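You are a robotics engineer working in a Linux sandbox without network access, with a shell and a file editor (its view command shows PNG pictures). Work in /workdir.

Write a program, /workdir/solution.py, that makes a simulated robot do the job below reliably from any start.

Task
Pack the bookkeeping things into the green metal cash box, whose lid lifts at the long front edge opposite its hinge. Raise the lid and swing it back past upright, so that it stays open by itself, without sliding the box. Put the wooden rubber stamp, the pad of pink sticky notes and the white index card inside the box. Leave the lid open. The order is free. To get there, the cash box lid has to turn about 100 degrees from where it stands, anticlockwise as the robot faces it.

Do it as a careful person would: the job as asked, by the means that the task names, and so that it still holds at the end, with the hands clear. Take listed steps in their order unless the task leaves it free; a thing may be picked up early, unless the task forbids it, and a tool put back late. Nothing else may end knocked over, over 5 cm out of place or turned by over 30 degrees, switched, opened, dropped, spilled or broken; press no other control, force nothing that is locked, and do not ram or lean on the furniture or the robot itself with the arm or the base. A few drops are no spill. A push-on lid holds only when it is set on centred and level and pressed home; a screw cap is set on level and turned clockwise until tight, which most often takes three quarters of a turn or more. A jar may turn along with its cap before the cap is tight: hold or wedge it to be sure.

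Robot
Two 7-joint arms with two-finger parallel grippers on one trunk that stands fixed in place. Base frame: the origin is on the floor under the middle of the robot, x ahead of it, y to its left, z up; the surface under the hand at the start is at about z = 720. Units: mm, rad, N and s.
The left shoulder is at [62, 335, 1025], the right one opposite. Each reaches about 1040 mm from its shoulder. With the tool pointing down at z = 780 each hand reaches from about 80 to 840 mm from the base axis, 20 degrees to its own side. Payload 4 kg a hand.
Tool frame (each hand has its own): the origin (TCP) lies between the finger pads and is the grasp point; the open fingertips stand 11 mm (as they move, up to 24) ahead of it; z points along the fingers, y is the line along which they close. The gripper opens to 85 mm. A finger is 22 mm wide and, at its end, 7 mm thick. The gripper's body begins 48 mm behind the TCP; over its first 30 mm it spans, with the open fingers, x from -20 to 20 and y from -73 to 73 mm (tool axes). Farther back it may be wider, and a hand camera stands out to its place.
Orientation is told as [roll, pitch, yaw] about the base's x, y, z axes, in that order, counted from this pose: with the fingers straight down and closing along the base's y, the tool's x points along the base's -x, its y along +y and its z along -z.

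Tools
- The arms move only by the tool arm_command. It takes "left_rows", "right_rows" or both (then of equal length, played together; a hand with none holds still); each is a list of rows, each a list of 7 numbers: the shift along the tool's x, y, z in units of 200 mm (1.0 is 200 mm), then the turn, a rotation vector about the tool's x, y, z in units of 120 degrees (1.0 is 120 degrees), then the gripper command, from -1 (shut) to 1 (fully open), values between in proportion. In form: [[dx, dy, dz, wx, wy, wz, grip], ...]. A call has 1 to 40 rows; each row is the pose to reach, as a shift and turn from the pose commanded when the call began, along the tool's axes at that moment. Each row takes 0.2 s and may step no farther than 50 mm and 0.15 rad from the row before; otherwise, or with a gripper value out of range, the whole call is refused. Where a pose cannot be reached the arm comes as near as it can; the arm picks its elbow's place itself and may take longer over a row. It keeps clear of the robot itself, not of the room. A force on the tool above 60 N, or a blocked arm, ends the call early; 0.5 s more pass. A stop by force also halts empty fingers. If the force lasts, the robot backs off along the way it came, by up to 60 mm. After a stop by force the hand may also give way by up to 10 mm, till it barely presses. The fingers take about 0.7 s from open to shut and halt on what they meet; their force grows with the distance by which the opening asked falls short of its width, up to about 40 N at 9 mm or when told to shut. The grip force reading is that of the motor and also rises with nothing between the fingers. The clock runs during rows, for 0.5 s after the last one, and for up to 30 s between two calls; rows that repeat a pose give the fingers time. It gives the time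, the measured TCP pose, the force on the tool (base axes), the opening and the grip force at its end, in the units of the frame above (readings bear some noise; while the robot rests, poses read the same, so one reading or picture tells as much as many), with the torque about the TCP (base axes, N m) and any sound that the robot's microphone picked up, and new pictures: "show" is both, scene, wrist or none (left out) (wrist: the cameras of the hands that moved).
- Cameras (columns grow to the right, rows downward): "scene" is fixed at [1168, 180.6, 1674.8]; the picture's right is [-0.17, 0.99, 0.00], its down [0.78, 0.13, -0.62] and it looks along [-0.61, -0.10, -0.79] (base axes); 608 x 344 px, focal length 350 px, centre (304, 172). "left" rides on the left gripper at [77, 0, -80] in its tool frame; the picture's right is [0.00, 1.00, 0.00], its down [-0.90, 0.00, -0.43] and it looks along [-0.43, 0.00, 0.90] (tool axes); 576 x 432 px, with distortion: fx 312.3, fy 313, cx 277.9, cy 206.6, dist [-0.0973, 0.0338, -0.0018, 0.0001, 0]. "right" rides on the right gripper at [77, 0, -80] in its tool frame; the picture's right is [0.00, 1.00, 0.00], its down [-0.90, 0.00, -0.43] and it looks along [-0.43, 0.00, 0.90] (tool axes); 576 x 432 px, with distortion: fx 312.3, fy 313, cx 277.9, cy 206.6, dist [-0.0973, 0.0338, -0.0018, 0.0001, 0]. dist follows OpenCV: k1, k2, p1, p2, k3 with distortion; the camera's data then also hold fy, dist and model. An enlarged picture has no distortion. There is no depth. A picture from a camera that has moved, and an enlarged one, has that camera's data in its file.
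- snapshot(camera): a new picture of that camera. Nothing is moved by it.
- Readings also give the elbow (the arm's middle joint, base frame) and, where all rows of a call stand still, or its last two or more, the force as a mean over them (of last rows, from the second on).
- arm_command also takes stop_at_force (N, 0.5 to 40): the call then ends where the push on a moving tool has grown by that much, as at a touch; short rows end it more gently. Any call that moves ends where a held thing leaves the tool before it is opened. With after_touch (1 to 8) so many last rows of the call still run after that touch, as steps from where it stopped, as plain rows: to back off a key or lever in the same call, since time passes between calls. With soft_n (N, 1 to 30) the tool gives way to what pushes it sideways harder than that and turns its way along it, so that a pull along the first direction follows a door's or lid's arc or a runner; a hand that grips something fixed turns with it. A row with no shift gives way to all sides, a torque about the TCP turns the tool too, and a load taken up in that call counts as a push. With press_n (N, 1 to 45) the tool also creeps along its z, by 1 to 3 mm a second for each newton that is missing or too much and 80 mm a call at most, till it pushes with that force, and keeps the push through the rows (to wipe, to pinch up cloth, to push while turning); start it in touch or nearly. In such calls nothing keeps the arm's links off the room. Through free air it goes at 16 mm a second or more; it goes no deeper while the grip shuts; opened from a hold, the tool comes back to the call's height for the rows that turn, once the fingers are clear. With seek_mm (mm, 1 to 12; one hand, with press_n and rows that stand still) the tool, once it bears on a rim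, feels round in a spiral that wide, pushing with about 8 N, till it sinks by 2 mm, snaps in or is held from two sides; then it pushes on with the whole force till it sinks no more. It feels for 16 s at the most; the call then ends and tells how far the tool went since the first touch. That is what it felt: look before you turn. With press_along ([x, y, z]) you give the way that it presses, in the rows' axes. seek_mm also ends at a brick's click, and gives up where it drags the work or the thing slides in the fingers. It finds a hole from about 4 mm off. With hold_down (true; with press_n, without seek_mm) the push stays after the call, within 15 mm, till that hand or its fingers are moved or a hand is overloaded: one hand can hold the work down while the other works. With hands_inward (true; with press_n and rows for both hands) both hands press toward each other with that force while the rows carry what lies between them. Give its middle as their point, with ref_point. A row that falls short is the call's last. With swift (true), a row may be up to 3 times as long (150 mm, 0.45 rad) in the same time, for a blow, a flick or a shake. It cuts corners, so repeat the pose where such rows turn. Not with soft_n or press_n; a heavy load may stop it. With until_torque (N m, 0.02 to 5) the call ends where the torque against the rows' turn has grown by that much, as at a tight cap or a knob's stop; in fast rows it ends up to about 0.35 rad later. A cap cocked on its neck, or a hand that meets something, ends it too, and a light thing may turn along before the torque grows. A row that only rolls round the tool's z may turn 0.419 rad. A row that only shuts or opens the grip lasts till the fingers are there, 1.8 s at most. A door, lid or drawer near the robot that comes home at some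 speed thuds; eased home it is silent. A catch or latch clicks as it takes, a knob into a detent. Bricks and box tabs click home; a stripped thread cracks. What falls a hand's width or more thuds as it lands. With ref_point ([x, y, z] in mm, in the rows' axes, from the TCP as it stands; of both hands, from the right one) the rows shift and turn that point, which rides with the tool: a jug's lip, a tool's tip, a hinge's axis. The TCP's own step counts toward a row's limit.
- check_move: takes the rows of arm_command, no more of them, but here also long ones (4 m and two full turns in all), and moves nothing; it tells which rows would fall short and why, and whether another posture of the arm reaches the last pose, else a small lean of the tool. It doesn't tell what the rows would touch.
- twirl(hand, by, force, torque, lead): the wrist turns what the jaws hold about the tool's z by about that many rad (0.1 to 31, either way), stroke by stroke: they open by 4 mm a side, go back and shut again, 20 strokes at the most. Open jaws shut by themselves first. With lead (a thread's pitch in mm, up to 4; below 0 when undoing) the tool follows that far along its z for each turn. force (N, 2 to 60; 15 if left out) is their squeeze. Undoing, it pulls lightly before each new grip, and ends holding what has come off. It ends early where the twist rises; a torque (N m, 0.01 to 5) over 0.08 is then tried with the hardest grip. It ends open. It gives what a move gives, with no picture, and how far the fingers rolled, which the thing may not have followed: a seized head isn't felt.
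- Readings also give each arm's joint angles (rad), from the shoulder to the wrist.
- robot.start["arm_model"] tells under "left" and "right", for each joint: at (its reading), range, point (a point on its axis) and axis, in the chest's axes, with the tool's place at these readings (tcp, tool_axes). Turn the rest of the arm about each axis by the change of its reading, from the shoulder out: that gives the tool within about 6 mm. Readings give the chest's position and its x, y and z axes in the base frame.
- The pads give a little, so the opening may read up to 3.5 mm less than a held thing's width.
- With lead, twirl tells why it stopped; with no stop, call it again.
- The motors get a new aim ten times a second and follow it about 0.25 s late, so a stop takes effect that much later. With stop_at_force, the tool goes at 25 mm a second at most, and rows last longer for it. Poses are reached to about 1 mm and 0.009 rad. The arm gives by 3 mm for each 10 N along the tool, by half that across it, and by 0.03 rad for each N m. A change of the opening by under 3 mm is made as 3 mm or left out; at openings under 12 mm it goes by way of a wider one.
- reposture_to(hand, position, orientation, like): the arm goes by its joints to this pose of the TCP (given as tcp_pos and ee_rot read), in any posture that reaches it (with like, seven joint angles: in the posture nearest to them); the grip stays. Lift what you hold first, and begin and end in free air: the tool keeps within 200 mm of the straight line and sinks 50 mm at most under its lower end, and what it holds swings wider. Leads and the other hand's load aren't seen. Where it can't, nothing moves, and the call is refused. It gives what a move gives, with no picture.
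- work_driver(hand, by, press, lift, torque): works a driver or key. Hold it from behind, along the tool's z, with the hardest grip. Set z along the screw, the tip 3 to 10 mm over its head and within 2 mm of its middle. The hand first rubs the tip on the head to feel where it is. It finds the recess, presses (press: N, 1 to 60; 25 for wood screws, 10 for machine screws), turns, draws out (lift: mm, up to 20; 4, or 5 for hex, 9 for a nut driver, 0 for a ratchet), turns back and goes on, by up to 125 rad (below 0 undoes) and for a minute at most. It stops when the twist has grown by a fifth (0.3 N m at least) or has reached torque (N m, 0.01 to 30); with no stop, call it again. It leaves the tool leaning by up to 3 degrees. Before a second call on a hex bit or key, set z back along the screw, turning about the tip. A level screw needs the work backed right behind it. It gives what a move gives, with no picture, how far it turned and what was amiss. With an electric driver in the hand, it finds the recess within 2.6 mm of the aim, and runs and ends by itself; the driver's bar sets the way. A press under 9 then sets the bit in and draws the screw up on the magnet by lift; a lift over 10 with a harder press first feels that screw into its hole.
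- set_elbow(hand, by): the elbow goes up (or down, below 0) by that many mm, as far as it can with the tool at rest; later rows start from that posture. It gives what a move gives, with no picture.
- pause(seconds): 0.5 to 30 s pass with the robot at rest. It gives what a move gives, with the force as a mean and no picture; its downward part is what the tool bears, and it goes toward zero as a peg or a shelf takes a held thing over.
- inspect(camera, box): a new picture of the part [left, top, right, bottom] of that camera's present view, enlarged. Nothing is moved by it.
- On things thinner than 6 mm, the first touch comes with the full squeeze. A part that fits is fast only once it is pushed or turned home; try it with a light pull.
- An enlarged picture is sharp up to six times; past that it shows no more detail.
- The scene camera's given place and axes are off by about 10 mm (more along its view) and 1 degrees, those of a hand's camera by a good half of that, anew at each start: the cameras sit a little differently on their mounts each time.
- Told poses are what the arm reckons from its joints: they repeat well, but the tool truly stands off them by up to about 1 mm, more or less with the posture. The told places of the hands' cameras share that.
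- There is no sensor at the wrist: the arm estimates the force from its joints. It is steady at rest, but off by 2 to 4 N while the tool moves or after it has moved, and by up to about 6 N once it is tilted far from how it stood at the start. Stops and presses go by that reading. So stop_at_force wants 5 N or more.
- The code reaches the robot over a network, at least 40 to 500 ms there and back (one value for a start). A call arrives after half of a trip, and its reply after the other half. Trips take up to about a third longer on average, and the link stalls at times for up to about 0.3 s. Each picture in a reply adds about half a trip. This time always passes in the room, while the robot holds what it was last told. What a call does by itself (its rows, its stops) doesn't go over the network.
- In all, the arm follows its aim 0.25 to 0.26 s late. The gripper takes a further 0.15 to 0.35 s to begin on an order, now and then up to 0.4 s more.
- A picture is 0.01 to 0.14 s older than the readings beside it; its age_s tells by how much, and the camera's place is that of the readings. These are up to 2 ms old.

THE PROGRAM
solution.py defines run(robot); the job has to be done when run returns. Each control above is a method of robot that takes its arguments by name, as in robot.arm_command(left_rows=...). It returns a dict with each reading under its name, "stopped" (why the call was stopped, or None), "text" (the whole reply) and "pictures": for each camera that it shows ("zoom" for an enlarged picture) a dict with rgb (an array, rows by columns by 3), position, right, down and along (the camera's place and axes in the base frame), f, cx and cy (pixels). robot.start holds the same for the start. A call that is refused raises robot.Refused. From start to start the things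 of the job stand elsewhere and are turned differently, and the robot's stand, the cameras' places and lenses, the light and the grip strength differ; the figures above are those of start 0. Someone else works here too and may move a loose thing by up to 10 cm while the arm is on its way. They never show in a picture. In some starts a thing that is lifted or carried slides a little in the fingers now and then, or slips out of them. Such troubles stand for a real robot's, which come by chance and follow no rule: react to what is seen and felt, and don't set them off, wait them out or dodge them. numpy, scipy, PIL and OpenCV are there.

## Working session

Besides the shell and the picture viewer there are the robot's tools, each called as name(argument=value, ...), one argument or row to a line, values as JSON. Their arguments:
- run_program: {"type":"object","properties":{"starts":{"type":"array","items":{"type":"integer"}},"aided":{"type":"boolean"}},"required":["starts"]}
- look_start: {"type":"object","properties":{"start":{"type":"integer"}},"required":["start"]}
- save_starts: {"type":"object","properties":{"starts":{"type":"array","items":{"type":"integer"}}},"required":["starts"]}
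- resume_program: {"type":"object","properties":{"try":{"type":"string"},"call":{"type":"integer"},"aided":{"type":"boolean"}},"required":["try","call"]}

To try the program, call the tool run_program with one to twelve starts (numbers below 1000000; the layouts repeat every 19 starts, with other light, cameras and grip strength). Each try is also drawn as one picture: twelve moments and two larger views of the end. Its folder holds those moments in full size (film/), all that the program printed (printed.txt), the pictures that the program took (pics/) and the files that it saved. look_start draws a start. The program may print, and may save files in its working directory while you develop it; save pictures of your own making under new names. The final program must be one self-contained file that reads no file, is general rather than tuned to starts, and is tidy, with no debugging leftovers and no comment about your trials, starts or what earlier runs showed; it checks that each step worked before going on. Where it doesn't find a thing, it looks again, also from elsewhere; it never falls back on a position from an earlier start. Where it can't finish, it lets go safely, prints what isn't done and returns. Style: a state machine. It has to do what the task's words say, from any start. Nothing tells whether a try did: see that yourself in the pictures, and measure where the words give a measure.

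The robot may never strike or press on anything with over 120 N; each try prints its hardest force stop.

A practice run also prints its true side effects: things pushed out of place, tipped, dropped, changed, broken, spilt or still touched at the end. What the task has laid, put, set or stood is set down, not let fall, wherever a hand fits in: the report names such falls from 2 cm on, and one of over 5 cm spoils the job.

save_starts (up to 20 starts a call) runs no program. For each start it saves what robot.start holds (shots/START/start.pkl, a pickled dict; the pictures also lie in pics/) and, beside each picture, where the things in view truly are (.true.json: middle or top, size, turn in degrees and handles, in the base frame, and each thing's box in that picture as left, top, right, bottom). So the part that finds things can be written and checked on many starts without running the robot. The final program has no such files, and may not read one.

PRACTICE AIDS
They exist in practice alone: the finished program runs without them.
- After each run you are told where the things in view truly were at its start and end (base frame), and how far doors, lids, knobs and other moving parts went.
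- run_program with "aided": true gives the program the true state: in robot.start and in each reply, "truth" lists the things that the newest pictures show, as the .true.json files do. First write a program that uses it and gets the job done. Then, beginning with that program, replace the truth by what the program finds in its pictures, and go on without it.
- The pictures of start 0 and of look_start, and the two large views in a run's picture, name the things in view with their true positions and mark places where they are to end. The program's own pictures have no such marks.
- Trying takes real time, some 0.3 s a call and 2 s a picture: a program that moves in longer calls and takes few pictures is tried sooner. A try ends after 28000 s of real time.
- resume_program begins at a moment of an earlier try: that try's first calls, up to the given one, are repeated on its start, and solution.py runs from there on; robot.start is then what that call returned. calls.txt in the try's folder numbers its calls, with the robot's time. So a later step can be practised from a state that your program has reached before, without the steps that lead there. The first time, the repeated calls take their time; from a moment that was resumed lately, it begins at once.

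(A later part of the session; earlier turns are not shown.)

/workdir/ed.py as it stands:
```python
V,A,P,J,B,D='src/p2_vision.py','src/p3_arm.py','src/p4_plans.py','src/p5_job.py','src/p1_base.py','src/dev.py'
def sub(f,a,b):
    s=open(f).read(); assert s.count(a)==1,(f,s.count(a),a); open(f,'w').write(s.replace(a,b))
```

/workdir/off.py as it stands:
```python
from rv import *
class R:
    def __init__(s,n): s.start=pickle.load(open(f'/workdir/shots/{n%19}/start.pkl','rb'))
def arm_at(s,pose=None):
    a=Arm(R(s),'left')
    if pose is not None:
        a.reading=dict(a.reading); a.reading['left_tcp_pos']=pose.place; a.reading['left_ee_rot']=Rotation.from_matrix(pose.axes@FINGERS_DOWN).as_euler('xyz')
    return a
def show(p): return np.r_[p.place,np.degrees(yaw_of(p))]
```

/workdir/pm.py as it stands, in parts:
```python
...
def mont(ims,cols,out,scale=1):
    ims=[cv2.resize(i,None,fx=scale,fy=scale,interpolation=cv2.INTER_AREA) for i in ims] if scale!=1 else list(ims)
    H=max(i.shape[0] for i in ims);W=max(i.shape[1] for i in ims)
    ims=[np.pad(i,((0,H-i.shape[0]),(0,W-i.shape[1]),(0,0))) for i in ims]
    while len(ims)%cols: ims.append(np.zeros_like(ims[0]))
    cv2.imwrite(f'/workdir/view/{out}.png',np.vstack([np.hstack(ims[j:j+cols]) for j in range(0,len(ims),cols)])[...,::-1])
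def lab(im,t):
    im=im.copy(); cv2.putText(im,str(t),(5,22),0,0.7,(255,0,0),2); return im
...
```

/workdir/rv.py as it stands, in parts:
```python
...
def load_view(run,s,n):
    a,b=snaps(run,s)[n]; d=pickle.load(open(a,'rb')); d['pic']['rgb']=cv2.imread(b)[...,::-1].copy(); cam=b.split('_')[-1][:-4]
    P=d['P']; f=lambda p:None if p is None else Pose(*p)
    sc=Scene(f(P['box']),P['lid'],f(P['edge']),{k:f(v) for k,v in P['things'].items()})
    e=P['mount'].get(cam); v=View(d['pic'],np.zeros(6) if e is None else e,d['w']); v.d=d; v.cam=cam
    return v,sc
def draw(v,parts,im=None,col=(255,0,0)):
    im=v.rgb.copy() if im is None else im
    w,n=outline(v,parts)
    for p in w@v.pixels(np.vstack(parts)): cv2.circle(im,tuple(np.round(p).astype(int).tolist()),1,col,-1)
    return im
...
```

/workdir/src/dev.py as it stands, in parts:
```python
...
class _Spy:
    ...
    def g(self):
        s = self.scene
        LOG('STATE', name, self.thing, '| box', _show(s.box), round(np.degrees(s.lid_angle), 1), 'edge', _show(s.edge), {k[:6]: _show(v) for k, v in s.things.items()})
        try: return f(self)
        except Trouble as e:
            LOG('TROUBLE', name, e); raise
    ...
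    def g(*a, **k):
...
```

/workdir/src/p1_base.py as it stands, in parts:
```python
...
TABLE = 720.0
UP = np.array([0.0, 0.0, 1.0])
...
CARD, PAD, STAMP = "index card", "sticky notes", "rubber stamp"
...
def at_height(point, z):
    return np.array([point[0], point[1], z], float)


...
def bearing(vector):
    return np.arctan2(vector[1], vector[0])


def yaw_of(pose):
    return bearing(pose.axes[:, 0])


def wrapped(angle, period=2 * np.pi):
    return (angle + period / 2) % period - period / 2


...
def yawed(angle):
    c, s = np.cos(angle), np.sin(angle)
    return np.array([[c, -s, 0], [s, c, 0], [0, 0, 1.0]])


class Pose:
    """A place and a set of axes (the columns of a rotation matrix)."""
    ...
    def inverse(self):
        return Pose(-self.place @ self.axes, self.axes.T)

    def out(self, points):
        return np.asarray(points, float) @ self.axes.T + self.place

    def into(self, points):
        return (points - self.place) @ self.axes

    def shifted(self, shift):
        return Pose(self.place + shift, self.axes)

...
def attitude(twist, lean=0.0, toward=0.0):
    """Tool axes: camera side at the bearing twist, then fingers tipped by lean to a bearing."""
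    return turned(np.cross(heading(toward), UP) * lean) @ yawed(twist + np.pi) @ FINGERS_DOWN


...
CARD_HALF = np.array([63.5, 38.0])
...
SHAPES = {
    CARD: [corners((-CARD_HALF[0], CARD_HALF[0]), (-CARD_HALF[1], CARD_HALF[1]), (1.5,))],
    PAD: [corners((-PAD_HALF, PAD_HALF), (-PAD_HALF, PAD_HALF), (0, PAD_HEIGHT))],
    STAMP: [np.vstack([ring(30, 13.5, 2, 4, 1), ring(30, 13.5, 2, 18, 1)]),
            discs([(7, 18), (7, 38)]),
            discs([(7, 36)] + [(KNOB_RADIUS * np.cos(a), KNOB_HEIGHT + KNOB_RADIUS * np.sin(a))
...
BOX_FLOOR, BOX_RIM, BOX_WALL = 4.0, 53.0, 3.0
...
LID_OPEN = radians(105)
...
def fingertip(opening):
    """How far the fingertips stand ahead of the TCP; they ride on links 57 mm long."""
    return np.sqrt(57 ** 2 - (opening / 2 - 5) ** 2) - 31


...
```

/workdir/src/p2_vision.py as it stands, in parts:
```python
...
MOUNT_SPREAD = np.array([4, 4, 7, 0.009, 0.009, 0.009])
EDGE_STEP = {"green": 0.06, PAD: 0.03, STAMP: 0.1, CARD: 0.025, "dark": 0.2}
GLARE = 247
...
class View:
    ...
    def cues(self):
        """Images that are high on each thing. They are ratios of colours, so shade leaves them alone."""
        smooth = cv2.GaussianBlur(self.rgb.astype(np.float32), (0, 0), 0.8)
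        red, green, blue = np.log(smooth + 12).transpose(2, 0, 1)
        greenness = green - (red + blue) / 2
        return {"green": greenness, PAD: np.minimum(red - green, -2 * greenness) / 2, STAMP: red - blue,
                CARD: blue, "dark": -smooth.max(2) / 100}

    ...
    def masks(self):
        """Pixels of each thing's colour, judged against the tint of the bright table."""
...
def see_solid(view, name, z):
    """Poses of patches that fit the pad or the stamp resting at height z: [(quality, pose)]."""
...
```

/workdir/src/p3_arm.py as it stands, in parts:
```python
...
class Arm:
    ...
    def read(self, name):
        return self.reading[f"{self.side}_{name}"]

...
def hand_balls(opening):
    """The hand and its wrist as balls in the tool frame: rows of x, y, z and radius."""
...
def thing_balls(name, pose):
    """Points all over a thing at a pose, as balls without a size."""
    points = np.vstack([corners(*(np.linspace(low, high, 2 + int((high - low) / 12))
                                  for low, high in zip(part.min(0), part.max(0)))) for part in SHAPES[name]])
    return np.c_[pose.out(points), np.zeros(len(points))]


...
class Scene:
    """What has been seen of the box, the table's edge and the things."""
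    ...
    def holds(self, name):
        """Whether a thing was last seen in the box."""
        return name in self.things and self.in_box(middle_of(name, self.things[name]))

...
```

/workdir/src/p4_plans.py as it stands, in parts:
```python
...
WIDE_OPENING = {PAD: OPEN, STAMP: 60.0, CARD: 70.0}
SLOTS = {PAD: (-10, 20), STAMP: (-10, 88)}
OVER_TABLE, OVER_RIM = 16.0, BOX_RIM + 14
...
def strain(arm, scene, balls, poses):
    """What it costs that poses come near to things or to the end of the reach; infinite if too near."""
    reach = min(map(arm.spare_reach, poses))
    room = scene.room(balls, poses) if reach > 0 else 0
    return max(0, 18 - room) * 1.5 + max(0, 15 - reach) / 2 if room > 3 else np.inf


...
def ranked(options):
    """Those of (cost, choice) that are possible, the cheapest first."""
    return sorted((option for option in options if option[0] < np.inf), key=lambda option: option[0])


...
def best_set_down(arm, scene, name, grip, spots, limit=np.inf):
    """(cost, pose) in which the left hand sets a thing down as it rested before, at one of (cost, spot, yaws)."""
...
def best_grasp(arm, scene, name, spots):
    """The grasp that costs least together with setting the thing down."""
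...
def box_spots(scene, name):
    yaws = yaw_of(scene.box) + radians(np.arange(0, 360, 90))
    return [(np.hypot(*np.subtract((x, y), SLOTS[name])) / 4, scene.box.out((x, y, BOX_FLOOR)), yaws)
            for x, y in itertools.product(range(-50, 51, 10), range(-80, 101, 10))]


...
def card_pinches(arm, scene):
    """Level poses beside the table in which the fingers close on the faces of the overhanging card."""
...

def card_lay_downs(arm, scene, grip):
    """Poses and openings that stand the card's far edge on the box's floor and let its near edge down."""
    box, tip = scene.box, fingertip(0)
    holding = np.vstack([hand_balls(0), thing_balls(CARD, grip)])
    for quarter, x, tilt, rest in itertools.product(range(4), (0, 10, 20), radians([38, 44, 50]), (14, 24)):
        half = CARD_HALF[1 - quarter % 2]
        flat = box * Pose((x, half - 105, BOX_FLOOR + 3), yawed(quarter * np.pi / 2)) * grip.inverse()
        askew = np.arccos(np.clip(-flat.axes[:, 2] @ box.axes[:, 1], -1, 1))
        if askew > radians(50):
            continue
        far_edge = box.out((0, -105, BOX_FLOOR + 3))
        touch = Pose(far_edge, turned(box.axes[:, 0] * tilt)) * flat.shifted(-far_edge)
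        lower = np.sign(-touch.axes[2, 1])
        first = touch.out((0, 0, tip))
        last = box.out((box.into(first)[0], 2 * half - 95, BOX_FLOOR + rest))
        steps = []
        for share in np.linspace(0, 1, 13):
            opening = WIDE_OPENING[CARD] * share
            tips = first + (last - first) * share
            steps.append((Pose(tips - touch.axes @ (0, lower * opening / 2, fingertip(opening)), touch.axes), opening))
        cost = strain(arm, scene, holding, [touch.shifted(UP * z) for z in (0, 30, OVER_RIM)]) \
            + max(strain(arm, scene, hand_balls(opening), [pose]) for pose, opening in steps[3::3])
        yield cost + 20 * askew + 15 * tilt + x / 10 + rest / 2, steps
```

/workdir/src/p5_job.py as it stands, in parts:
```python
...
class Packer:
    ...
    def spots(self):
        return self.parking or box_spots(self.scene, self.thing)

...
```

View /workdir/view/a.png

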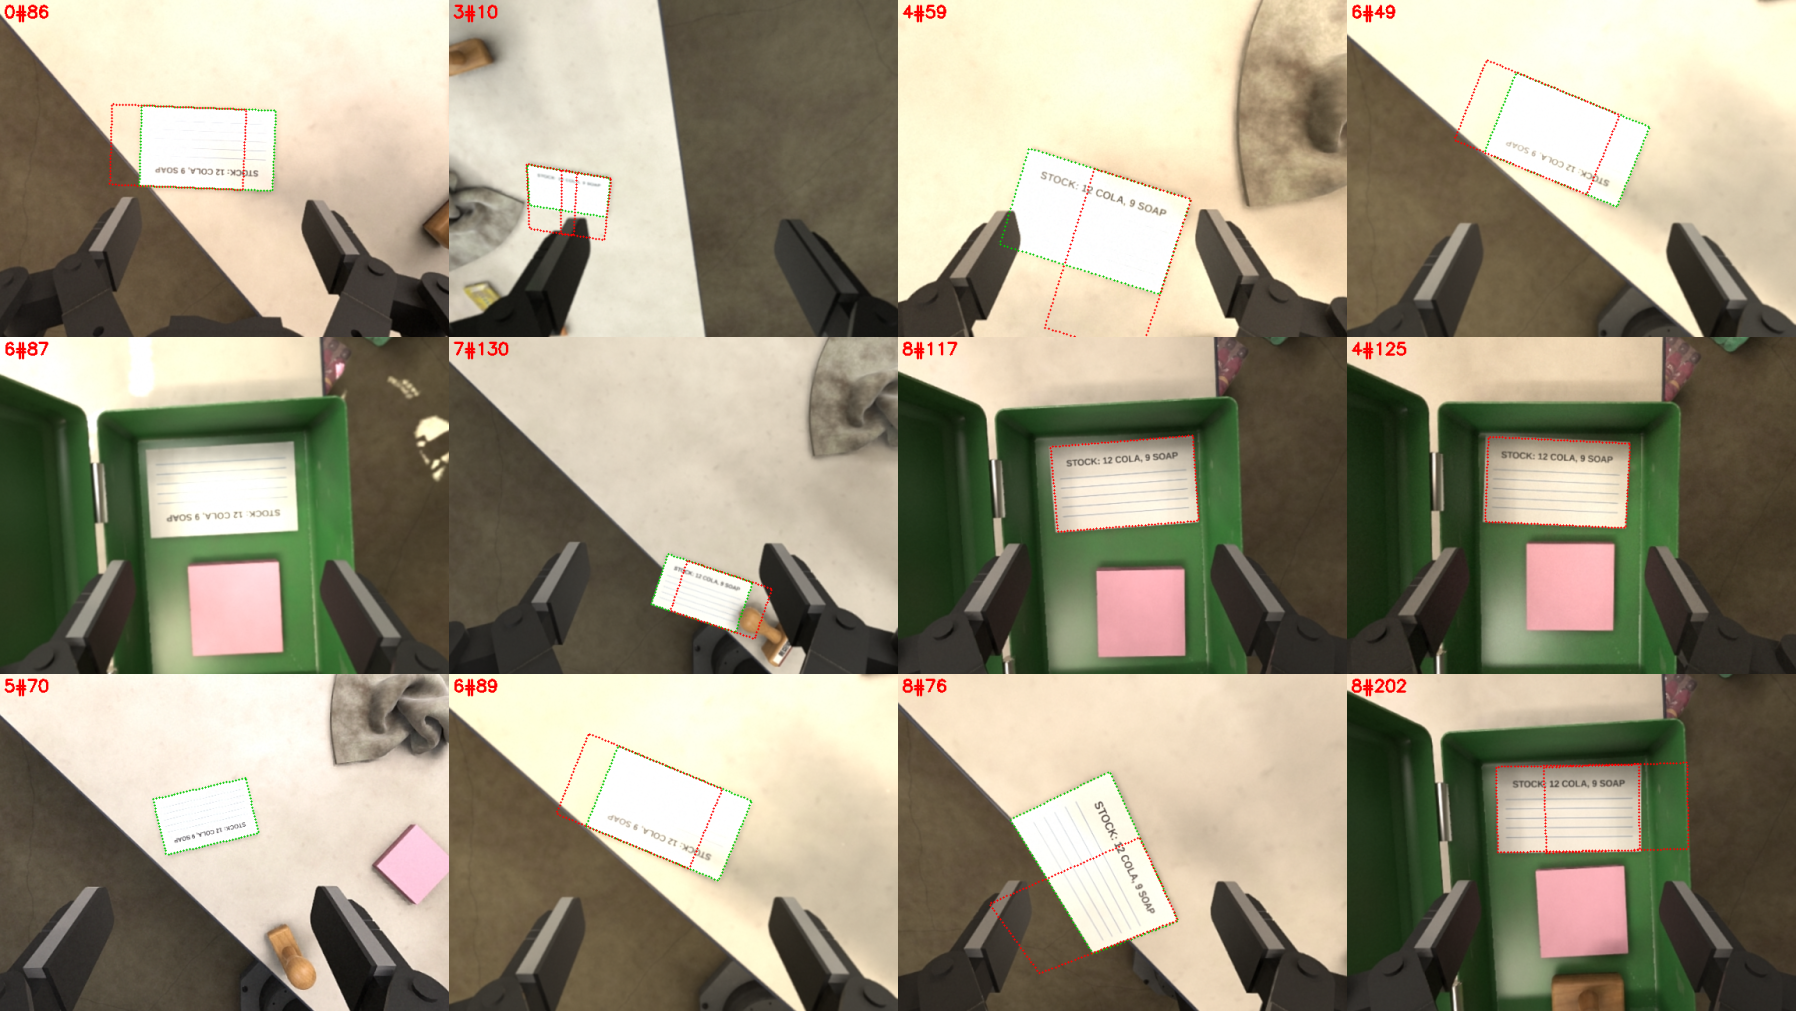

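```bash
cd /workdir; python3 - <<'E'
from ed import *
sub(V,'PAD: 0.03, STAMP','PAD: 0.017, STAMP')
E
python3 evp.py pad new | head -1
python3 - <<'E'
from rv import *
ims=[]
for run,s,n in [('017',4,153),('017',4,156),('017',8,36),('017',8,114),('017',7,265),('013',2,138),('017',6,191),('013',8,30)]:
    v,sc=load_view(run,s,n); im=v.rgb.copy()
    z=724 if n>150 or (s,n)==(2,138) else 720
    r=see_solid(v,STAMP,z); print(run,s,n,[round(float(q),2) for q,p in r])
    im[v.masks[STAMP]]=im[v.masks[STAMP]]//2+np.array([0,0,120],np.uint8)
    for q,p in r: draw(v,[p.out(x) for x in SHAPES[STAMP]],im,(255,0,0))
    ims.append(lab(im,f'{s}#{n}'))
mont(ims,4,'a',.78)
E
```

```text
247 missed [('012', '1', 97), ('012', '1', 120), ('012', '1', 122), ('012', '2', 6), ('013', '2', 6), ('013', '3', 106), ('013', '3', 108), ('013', '3', 110), ('013', '3', 112), ('013', '5', 7), ('013', '6', 6), ('017', '2', 10), ('017', '5', 10), ('017', '5', 236), ('017', '5', 263), ('017', '5', 266), ('017', '5', 269), ('017', '5', 272), ('017', '6', 9), ('017', '6', 155), ('017', '6', 188)]
017 4 153 [0.69]
017 4 156 [0.64]
017 8 36 [0.74]
017 8 114 [0.7]
017 7 265 [0.69]
013 2 138 [0.61]
017 6 191 [0.63]
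013 8 30 [0.74]
```

View /workdir/view/a.png

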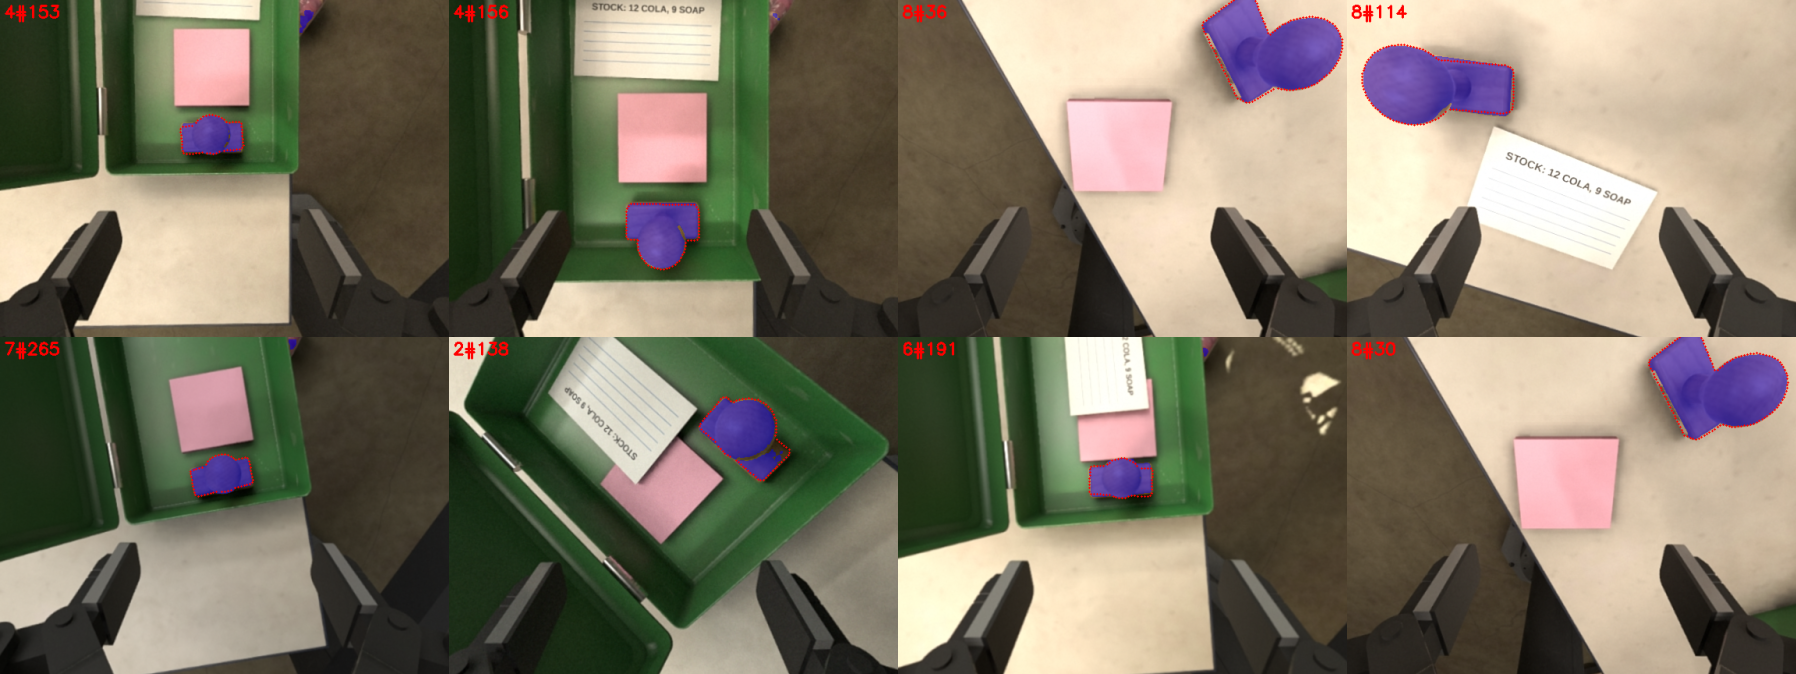

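```bash
cd /workdir; python3 - <<'E'
from ed import *
sub(V,'''        return {"green": greenness, PAD: np.minimum(red - green, -2 * greenness) / 2, STAMP: red - blue,
                CARD: blue, "dark": -smooth.max(2) / 100}''','''        return {"green": greenness, "dark": -smooth.max(2) / 100, PAD: np.minimum(red - green, -2 * greenness) / 2,
                STAMP: red - blue - np.maximum(greenness - 0.1, 0), CARD: blue}''')
s=open(P).read()
i=s.index('def card_lay_downs')
s=s[:i]+'''def card_lay_downs(arm, scene, grip):
    """Poses and openings that stand the card's far edge on the box's floor and let its near edge down."""
    box, tip = scene.box, fingertip(0)
    holding = np.vstack([hand_balls(0), thing_balls(CARD, grip)])
    card = grip.out(SHAPES[CARD][0])
    square = wrapped(np.arctan2(grip.axes[0, 0], grip.axes[2, 0]), np.pi / 2)
    for swing, x, tilt in itertools.product([square, *radians([0, 10, 20, 30])], (-10, 0, 10, 20), radians([38, 44, 50])):
        toward = yaw_of(box) - np.pi / 2 + swing
        level_axes, axes = (attitude(toward - np.pi / 2, np.pi / 2 - angle, toward) for angle in (0, tilt))
        spread = card @ level_axes.T @ box.axes
        flat = Pose(box.out(np.subtract((x, -105 - spread[:, 1].min(), BOX_FLOOR + 3), spread.mean(0))
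                            + (0, spread[:, 1].mean(), 0)), level_axes)
        far_corner = card[card[:, 2].argmax()]
        touch = Pose(flat.out(far_corner) - axes @ far_corner, axes)
        cost = strain(arm, scene, holding, [touch.shifted(UP * z) for z in (0, 30, OVER_RIM)])
        cost += 15 * abs(swing) + 15 * abs(swing - square) + 15 * tilt + abs(x) / 10
        for rest in (14, 24) if cost < np.inf else ():
            last = at_height(flat.out((0, 0, card[:, 2].min() - 10)), TABLE + BOX_FLOOR + rest)
            openings = np.linspace(0, WIDE_OPENING[CARD], 13)
            steps = [(Pose(tips - axes @ (0, -np.sign(axes[2, 1]) * opening / 2, fingertip(opening)), axes), opening)
                     for tips, opening in zip(np.linspace(touch.out((0, 0, tip)), last, 13), openings)]
            yield cost + rest / 2 + max(strain(arm, scene, hand_balls(opening), [pose])
                                        for pose, opening in steps[3::3]), steps
'''
s=s.replace('''        flat = Pose(box.out(np.subtract((x, -105 - spread[:, 1].min(), BOX_FLOOR + 3), spread.mean(0))
                            + (0, spread[:, 1].mean(), 0)), level_axes)
''','''        flat = Pose(box.out((x - spread[:, 0].mean(), -105 - spread[:, 1].min(), BOX_FLOOR + 3 - spread[:, 2].mean())),
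                    level_axes)
''')
s=s.replace('SLOTS = {PAD: (-10, 20), STAMP: (-10, 88)}','SLOTS = {PAD: (20, 30), STAMP: (-45, 75)}')
s=s.replace('''    yaws = yaw_of(scene.box) + radians(np.arange(0, 360, 90))
    return [(np.hypot(*np.subtract((x, y), SLOTS[name])) / 4, scene.box.out((x, y, BOX_FLOOR)), yaws)
            for x, y in itertools.product(range(-50, 51, 10), range(-80, 101, 10))]
''','''    """Places on the box's floor, best near a thing's slot and off the card."""
    yaws = yaw_of(scene.box) + radians(np.arange(0, 360, 90))
    for x, y in itertools.product(range(-50, 51, 10), range(-80, 101, 10)):
        spot = scene.box.out((x, y, BOX_FLOOR))
        on_card = scene.holds(CARD) and (np.abs(scene.things[CARD].into(spot)[:2]) < CARD_HALF + 32).all()
        yield np.hypot(*np.subtract((x, y), SLOTS[name])) / 4 + 25 * on_card, spot, yaws
''')
open(P,'w').write(s)
sub(J,'return self.parking or box_spots(self.scene, self.thing)','return self.parking or list(box_spots(self.scene, self.thing))')
E
python3 evp.py stamp new
cat > t14.py <<'E'
from off import *
v,sc0=load_view('017',7,86)
arm=arm_at(7); arm=arm_at(7,Pose(arm.shoulder+(440,-70,-20),attitude(radians(-90))))
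for bx,ey in [((520,-187),300),((484,-223),300),((520,-258),350),((555,-152),300),((555,-223),300),((590,-188),300),((590,-188),350)]:
    box=Pose((*bx,720),yawed(radians(45)))
    sc=Scene(box,LID_OPEN,Pose(box.out((0,ey,0)),yawed(radians(135))),{PAD:Pose(box.out((150,220,0)),yawed(.3))})
    t=time.time()
    sp=list(box_spots(sc,PAD)); g=best_grasp(arm,sc,PAD,sp); grip=g.inverse()*sc.things[PAD]; c,p=best_set_down(arm,sc,PAD,grip,sp); sc.things[PAD]=p*grip
    print('box',bx,'pad',round(c),box.into(sc.things[PAD].place),'lean',round(np.degrees(np.arccos(-p.axes[2,2]))),round(time.time()-t,1))
    for yaw in range(0,180,15):
        s2=replace(sc,things=dict(sc.things)); s2.things[CARD]=Pose(box.out((420,ey-13,0)),yawed(radians(135+yaw)))
        t=time.time()
        pin=ranked(card_pinches(arm,s2))
        if not pin: print('  ',yaw,'no pinch'); continue
        c,p=pin[0]; grip=p.inverse()*s2.things[CARD]; L=ranked(card_lay_downs(arm,s2,grip))
        if not L: print('  ',yaw,'no lay'); continue
        cl,steps=L[0]; touch=steps[0][0]; toward=bearing(touch.axes[:,2])
        lv=attitude(toward-np.pi/2,np.pi/2,toward); cd=grip.out(SHAPES[CARD][0]); far=cd[cd[:,2].argmax()]
        card=Pose(touch.out(far)-lv@far,lv)*grip; s2.things[CARD]=Pose(at_height(card.place,724),yawed(yaw_of(card)))
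        t1=time.time()-t
        s2.things[STAMP]=Pose(box.out((250,150,0)),yawed(.4)); sp=list(box_spots(s2,STAMP)); g=best_grasp(arm,s2,STAMP,sp); gs=g.inverse()*s2.things[STAMP]; cs,ps=best_set_down(arm,s2,STAMP,gs,sp)
        print('  ',yaw,'pinch',round(c),round(np.degrees(bearing(p.axes[:,2]))+45),'lay',round(cl),'swing',round(np.degrees(toward)+45),'tilt',round(np.degrees(np.arcsin(-touch.axes[2,2]))),'card',box.into(card.place)[:2].round(),round(np.degrees(wrapped(yaw_of(card)-radians(45),np.pi))),round(t1,1),'stamp',round(cs),box.into((ps*gs).place)[:2].round(),round(np.degrees(wrapped(yaw_of(ps*gs)-radians(45),np.pi))))
E
python3 t14.py
```

```text
167 missed [('012', '1', 118), ('013', '3', 108), ('013', '5', 7), ('017', '5', 10)]
weak/off [('012', '0', 147, 0.68, 2.0, 1), ('012', '1', 6, 0.74, 1.9, 1), ('013', '2', 6, 0.73, 5.2, 1), ('013', '2', 136, 0.72, 0.2, 1), ('013', '2', 138, 0.61, 0.4, 1), ('013', '2', 142, 0.71, 0.3, 1), ('013', '3', 7, 0.88, 7.5, 1), ('013', '3', 106, 0.74, 1.7, 1), ('013', '6', 6, 0.96, 10.8, 1), ('013', '8', 7, 0.96, 6.0, 1), ('013', '8', 30, 0.74, 1.4, 1), ('013', '9', 6, 0.88, 6.2, 1), ('017', '2', 10, 0.77, 5.1, 1), ('017', '4', 153, 0.67, 0.9, 1), ('017', '4', 156, 0.69, 0.1, 1), ('017', '4', 162, 0.7, 0.3, 1), ('017', '5', 263, 0.71, 0.8, 1), ('017', '5', 266, 0.69, 1.0, 1), ('017', '5', 272, 0.74, 0.5, 1), ('017', '6', 9, 0.96, 10.7, 1), ('017', '6', 182, 0.68, 1.3, 1), ('017', '6', 185, 0.68, 1.4, 1), ('017', '6', 191, 0.68, 1.2, 1), ('017', '7', 259, 0.7, 1.4, 1), ('017', '7', 265, 0.66, 0.9, 1), ('017', '7', 274, 0.7, 1.5, 1), ('017', '7', 285, 0.64, 1.1, 1), ('017', '8', 9, 0.95, 6.4, 1), ('017', '8', 36, 0.74, 1.3, 1), ('017', '8', 114, 0.7, 1.5, 1), ('017', '8', 195, 0.7, 1.5, 1), ('017', '8', 199, 0.67, 1.2, 1), ('017',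 '8', 205, 0.71, 1.5, 1)]
box (520, -187) pad 3 [20. 20.  4.] lean 0 0.0
   0 pinch 0 0 lay 45 swing 0 tilt 50 card [ -0. -41.] -90 0.2 stamp 14 [-50.  70.] -90
   15 pinch 2 15 lay 45 swing 0 tilt 50 card [ -0. -41.] -90 0.2 stamp 14 [-50.  70.] -90
   30 pinch 8 15 lay 59 swing -15 tilt 50 card [ -0. -41.] -90 0.2 stamp 14 [-50.  70.] -90
   45 pinch 14 15 lay 77 swing 20 tilt 50 card [-10. -35.] -40 0.1 stamp 14 [-50.  70.] -90
   60 pinch 14 -30 lay 40 swing 0 tilt 38 card [ -0. -67.] 0 0.1 stamp 14 [-50.  70.] -90
   75 pinch 14 -15 lay 32 swing 0 tilt 38 card [ -0. -67.] 0 0.1 stamp 14 [-50.  70.] -90
   90 pinch 14 0 lay 43 swing 0 tilt 38 card [ -0. -67.] 0 0.2 stamp 14 [-50.  70.] -90
   105 pinch 14 15 lay 49 swing 0 tilt 50 card [  0. -67.] 0 0.1 stamp 14 [-50.  70.] -90
   120 pinch 15 15 lay 59 swing 0 tilt 44 card [  0. -52.] 15 0.1 stamp 14 [-50.  70.] -90
   135 pinch 11 -25 lay 61 swing 10 tilt 50 card [ -0. -36.] 80 0.2 stamp 14 [-50.  70.] -90
   150 pinch 5 -25 lay 50 swing 5 tilt 50 card [ -0. -41.] -90 0.2 stamp 14 [-50.  70.] -90
   165 pinch 2 -15 lay 45 swing 0 tilt 50 card [ -0. -41.] -90 0.2 stamp 14 [-50.  70.] -90
box (484, -223) pad 3 [20. 20.  4.] lean 0 0.0
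   0 pinch 0 0 lay 45 swing 0 tilt 50 card [  0. -42.] -90 0.2 stamp 14 [-50.  70.] 90
   15 pinch 4 10 lay 50 swing -5 tilt 50 card [ -0. -41.] -90 0.2 stamp 14 [-50.  70.] 90
   30 pinch 10 10 lay 64 swing -20 tilt 50 card [-10. -41.] -90 0.2 stamp 14 [-50.  70.] 90
   45 pinch 16 -35 lay 50 swing 10 tilt 38 card [  0. -67.] 0 0.1 stamp 14 [-50.  70.] 90
   60 pinch 14 -30 lay 40 swing 0 tilt 38 card [ -0. -67.] 0 0.1 stamp 14 [-50.  70.] 90
   75 pinch 14 -15 lay 32 swing 0 tilt 38 card [ -0. -67.] 0 0.1 stamp 14 [-50.  70.] 90
   90 pinch 14 0 lay 43 swing 0 tilt 38 card [ -0. -67.] 0 0.2 stamp 14 [-50.  70.] 90
   105 pinch 14 15 lay 49 swing 0 tilt 50 card [ -0. -67.] 0 0.1 stamp 14 [-50.  70.] 90
   120 pinch 15 0 lay 66 swing 0 tilt 50 card [  0. -40.] 30 0.1 stamp 14 [-50.  70.] 90
   135 pinch 10 -35 lay 56 swing 10 tilt 50 card [ -0. -41.] -90 0.3 stamp 14 [-50.  70.] 90
   150 pinch 3 -30 lay 45 swing 0 tilt 50 card [  0. -42.] -90 0.2 stamp 14 [-50.  70.] 90
   165 pinch 2 -15 lay 45 swing 0 tilt 50 card [ -0. -41.] -90 0.2 stamp 14 [-50.  70.] 90
box (520, -258) pad 17 [10. 30.  4.] lean 12 1.5
   0 pinch 0 0 lay 45 swing 0 tilt 50 card [  0. -42.] -90 0.2 stamp 16 [-50.  70.] 90
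   15 pinch 4 10 lay 50 swing -5 tilt 50 card [  0. -42.] -90 0.2 stamp 16 [-50.  70.] 90
   30 pinch 10 10 lay 64 swing -20 tilt 50 card [-10. -42.] -90 0.2 stamp 16 [-50.  70.] 90
   45 pinch 16 -35 lay 53 swing 10 tilt 38 card [  0. -67.] 0 0.1 stamp 16 [-50.  70.] 90
   60 pinch 14 -30 lay 42 swing 0 tilt 38 card [  0. -67.] 0 0.1 stamp 16 [-50.  70.] 90
   75 pinch 14 -15 lay 39 swing 0 tilt 38 card [  0. -67.] 0 0.1 stamp 16 [-50.  70.] 90
   90 pinch 14 0 lay 42 swing 0 tilt 38 card [  0. -67.] 0 0.1 stamp 16 [-50.  70.] 90
   105 pinch 14 15 lay 49 swing 0 tilt 50 card [  0. -67.] 0 0.1 stamp 16 [-50.  70.] 90
   120 pinch 15 0 lay 66 swing 0 tilt 50 card [  0. -40.] 30 0.1 stamp 16 [-50.  70.] 90
   135 pinch 10 -30 lay 56 swing 10 tilt 50 card [  0. -38.] 85 0.2 stamp 16 [-50.  70.] 90
   150 pinch 3 -30 lay 45 swing 0 tilt 50 card [  0. -42.] -90 0.2 stamp 16 [-50.  70.] 90
   165 pinch 2 -15 lay 45 swing 0 tilt 50 card [ -0. -41.] -90 0.2 stamp 16 [-50.  70.] 90
box (555, -152) pad 3 [20. 20.  4.] lean 0 0.0
   0 pinch 0 0 lay 45 swing 0 tilt 50 card [ -0. -41.] -90 0.2 stamp 14 [-50.  70.] -90
   15 pinch 2 15 lay 45 swing 0 tilt 50 card [ -0. -41.] -90 0.2 stamp 14 [-50.  70.] -90
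   30 pinch 6 25 lay 50 swing -5 tilt 50 card [ -0. -41.] -90 0.2 stamp 14 [-50.  70.] -90
   45 pinch 13 25 lay 64 swing -20 tilt 50 card [-10. -42.] -90 0.2 stamp 14 [-50.  70.] -90
   60 pinch 15 -15 lay 53 swing 10 tilt 44 card [  0. -62.] -5 0.1 stamp 14 [-50.  70.] -90
   75 pinch 14 -15 lay 32 swing 0 tilt 38 card [ -0. -67.] 0 0.1 stamp 14 [-50.  70.] -90
   90 pinch 14 0 lay 43 swing 0 tilt 38 card [ -0. -67.] 0 0.1 stamp 14 [-50.  70.] -90
   105 pinch 14 15 lay 49 swing 0 tilt 50 card [  0. -67.] 0 0.1 stamp 14 [-50.  70.] -90
   120 pinch 14 25 lay 48 swing -5 tilt 38 card [ -0. -67.] 0 0.1 stamp 14 [-50.  70.] -90
   135 pinch 14 -20 lay 60 swing 20 tilt 50 card [ -0. -38.] 85 0.2 stamp 14 [-50.  70.] -90
   150 pinch 8 -20 lay 56 swing 10 tilt 50 card [ -0. -41.] 90 0.2 stamp 14 [-50.  70.] -90
   165 pinch 2 -15 lay 45 swing 0 tilt 50 card [  0. -42.] -90 0.2 stamp 14 [-50.  70.] -90
box (555, -223) pad 16 [20. 30.  4.] lean 0 0.6
   0 pinch 0 0 lay 45 swing 0 tilt 50 card [  0. -41.] -90 0.2 stamp 14 [-50.  70.] -90
   15 pinch 2 15 lay 45 swing 0 tilt 50 card [ -0. -41.] -90 0.2 stamp 14 [-50.  70.] -90
   30 pinch 8 15 lay 59 swing -15 tilt 50 card [ -0. -41.] -90 0.2 stamp 14 [-50.  70.] -90
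   45 pinch 14 15 lay 77 swing 20 tilt 50 card [-10. -35.] -40 0.1 stamp 14 [-50.  70.] -90
   60 pinch 14 -30 lay 39 swing 0 tilt 38 card [ -0. -67.] 0 0.1 stamp 14 [-50.  70.] -90
   75 pinch 14 -15 lay 32 swing 0 tilt 38 card [ -0. -67.] 0 0.1 stamp 14 [-50.  70.] -90
   90 pinch 14 0 lay 42 swing 0 tilt 38 card [ -0. -67.] 0 0.1 stamp 14 [-50.  70.] -90
   105 pinch 14 15 lay 49 swing 0 tilt 50 card [ -0. -67.] 0 0.1 stamp 14 [-50.  70.] -90
   120 pinch 15 15 lay 59 swing 0 tilt 44 card [  0. -52.] 15 0.1 stamp 14 [-50.  70.] -90
   135 pinch 11 -25 lay 60 swing 10 tilt 50 card [  0. -36.] 80 0.2 stamp 14 [-50.  70.] -90
   150 pinch 5 -25 lay 50 swing 5 tilt 50 card [ -0. -41.] -90 0.2 stamp 14 [-50.  70.] -90
   165 pinch 2 -15 lay 45 swing 0 tilt 50 card [ -0. -41.] -90 0.2 stamp 14 [-50.  70.] -90
box (590, -188) pad 15 [20. 30.  4.] lean 0 0.6
   0 pinch 0 0 lay 45 swing 0 tilt 50 card [  0. -41.] -90 0.2 stamp 14 [-50.  70.] -90
   15 pinch 2 15 lay 45 swing 0 tilt 50 card [ -0. -41.] -90 0.2 stamp 14 [-50.  70.] -90
   30 pinch 6 25 lay 50 swing -5 tilt 50 card [ -0. -41.] -90 0.2 stamp 14 [-50.  70.] -90
   45 pinch 12 25 lay 64 swing -20 tilt 50 card [-10. -42.] -90 0.2 stamp 14 [-50.  70.] -90
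   60 pinch 15 -15 lay 53 swing 10 tilt 44 card [  0. -62.] -5 0.1 stamp 14 [-50.  70.] -90
   75 pinch 14 -15 lay 32 swing 0 tilt 38 card [ -0. -67.] 0 0.1 stamp 14 [-50.  70.] -90
   90 pinch 14 0 lay 42 swing 0 tilt 38 card [ -0. -67.] 0 0.1 stamp 14 [-50.  70.] -90
   105 pinch 14 15 lay 49 swing 0 tilt 50 card [  0. -67.] 0 0.1 stamp 14 [-50.  70.] -90
   120 pinch 14 30 lay 42 swing 0 tilt 38 card [  0. -67.] 0 0.1 stamp 14 [-50.  70.] -90
   135 pinch 14 -20 lay 60 swing 20 tilt 50 card [  0. -38.] 85 0.2 stamp 14 [-50.  70.] -90
   150 pinch 8 -20 lay 56 swing 10 tilt 50 card [  0. -42.] -90 0.2 stamp 14 [-50.  70.] -90
   165 pinch 2 -15 lay 45 swing 0 tilt 50 card [  0. -42.] -90 0.2 stamp 14 [-50.  70.] -90
box (590, -188) pad 15 [20. 30.  4.] lean 0 0.6
   0 pinch 0 0 lay 45 swing 0 tilt 50 card [  0. -42.] -90 0.2 stamp 14 [-50.  70.] -90
   15 pinch 2 15 lay 45 swing 0 tilt 50 card [ -0. -41.] -90 0.2 stamp 14 [-50.  70.] -90
   30 pinch 6 25 lay 50 swing -5 tilt 50 card [  0. -42.] -90 0.2 stamp 14 [-50.  70.] -90
   45 pinch 13 25 lay 64 swing -20 tilt 50 card [-10. -41.] -90 0.2 stamp 14 [-50.  70.] -90
   60 pinch 15 -15 lay 53 swing 10 tilt 44 card [ -0. -62.] -5 0.1 stamp 14 [-50.  70.] -90
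   75 pinch 14 -15 lay 32 swing 0 tilt 38 card [  0. -67.] 0 0.1 stamp 14 [-50.  70.] -90
   90 pinch 14 0 lay 42 swing 0 tilt 38 card [  0. -67.] 0 0.1 stamp 14 [-50.  70.] -90
   105 pinch 14 15 lay 49 swing 0 tilt 50 card [  0. -67.] 0 0.1 stamp 14 [-50.  70.] -90
   120 pinch 14 25 lay 48 swing -5 tilt 38 card [ -0. -67.] 0 0.1 stamp 14 [-50.  70.] -90
   135 pinch 14 -20 lay 60 swing 20 tilt 50 card [ -0. -38.] 85 0.2 stamp 14 [-50.  70.] -90
   150 pinch 7 -20 lay 56 swing 10 tilt 50 card [ -0. -41.] 90 0.2 stamp 14 [-50.  70.] -90
   165 pinch 2 -15 lay 45 swing 0 tilt 50 card [ -0. -41.] -90 0.2 stamp 14 [-50.  70.] -90
```

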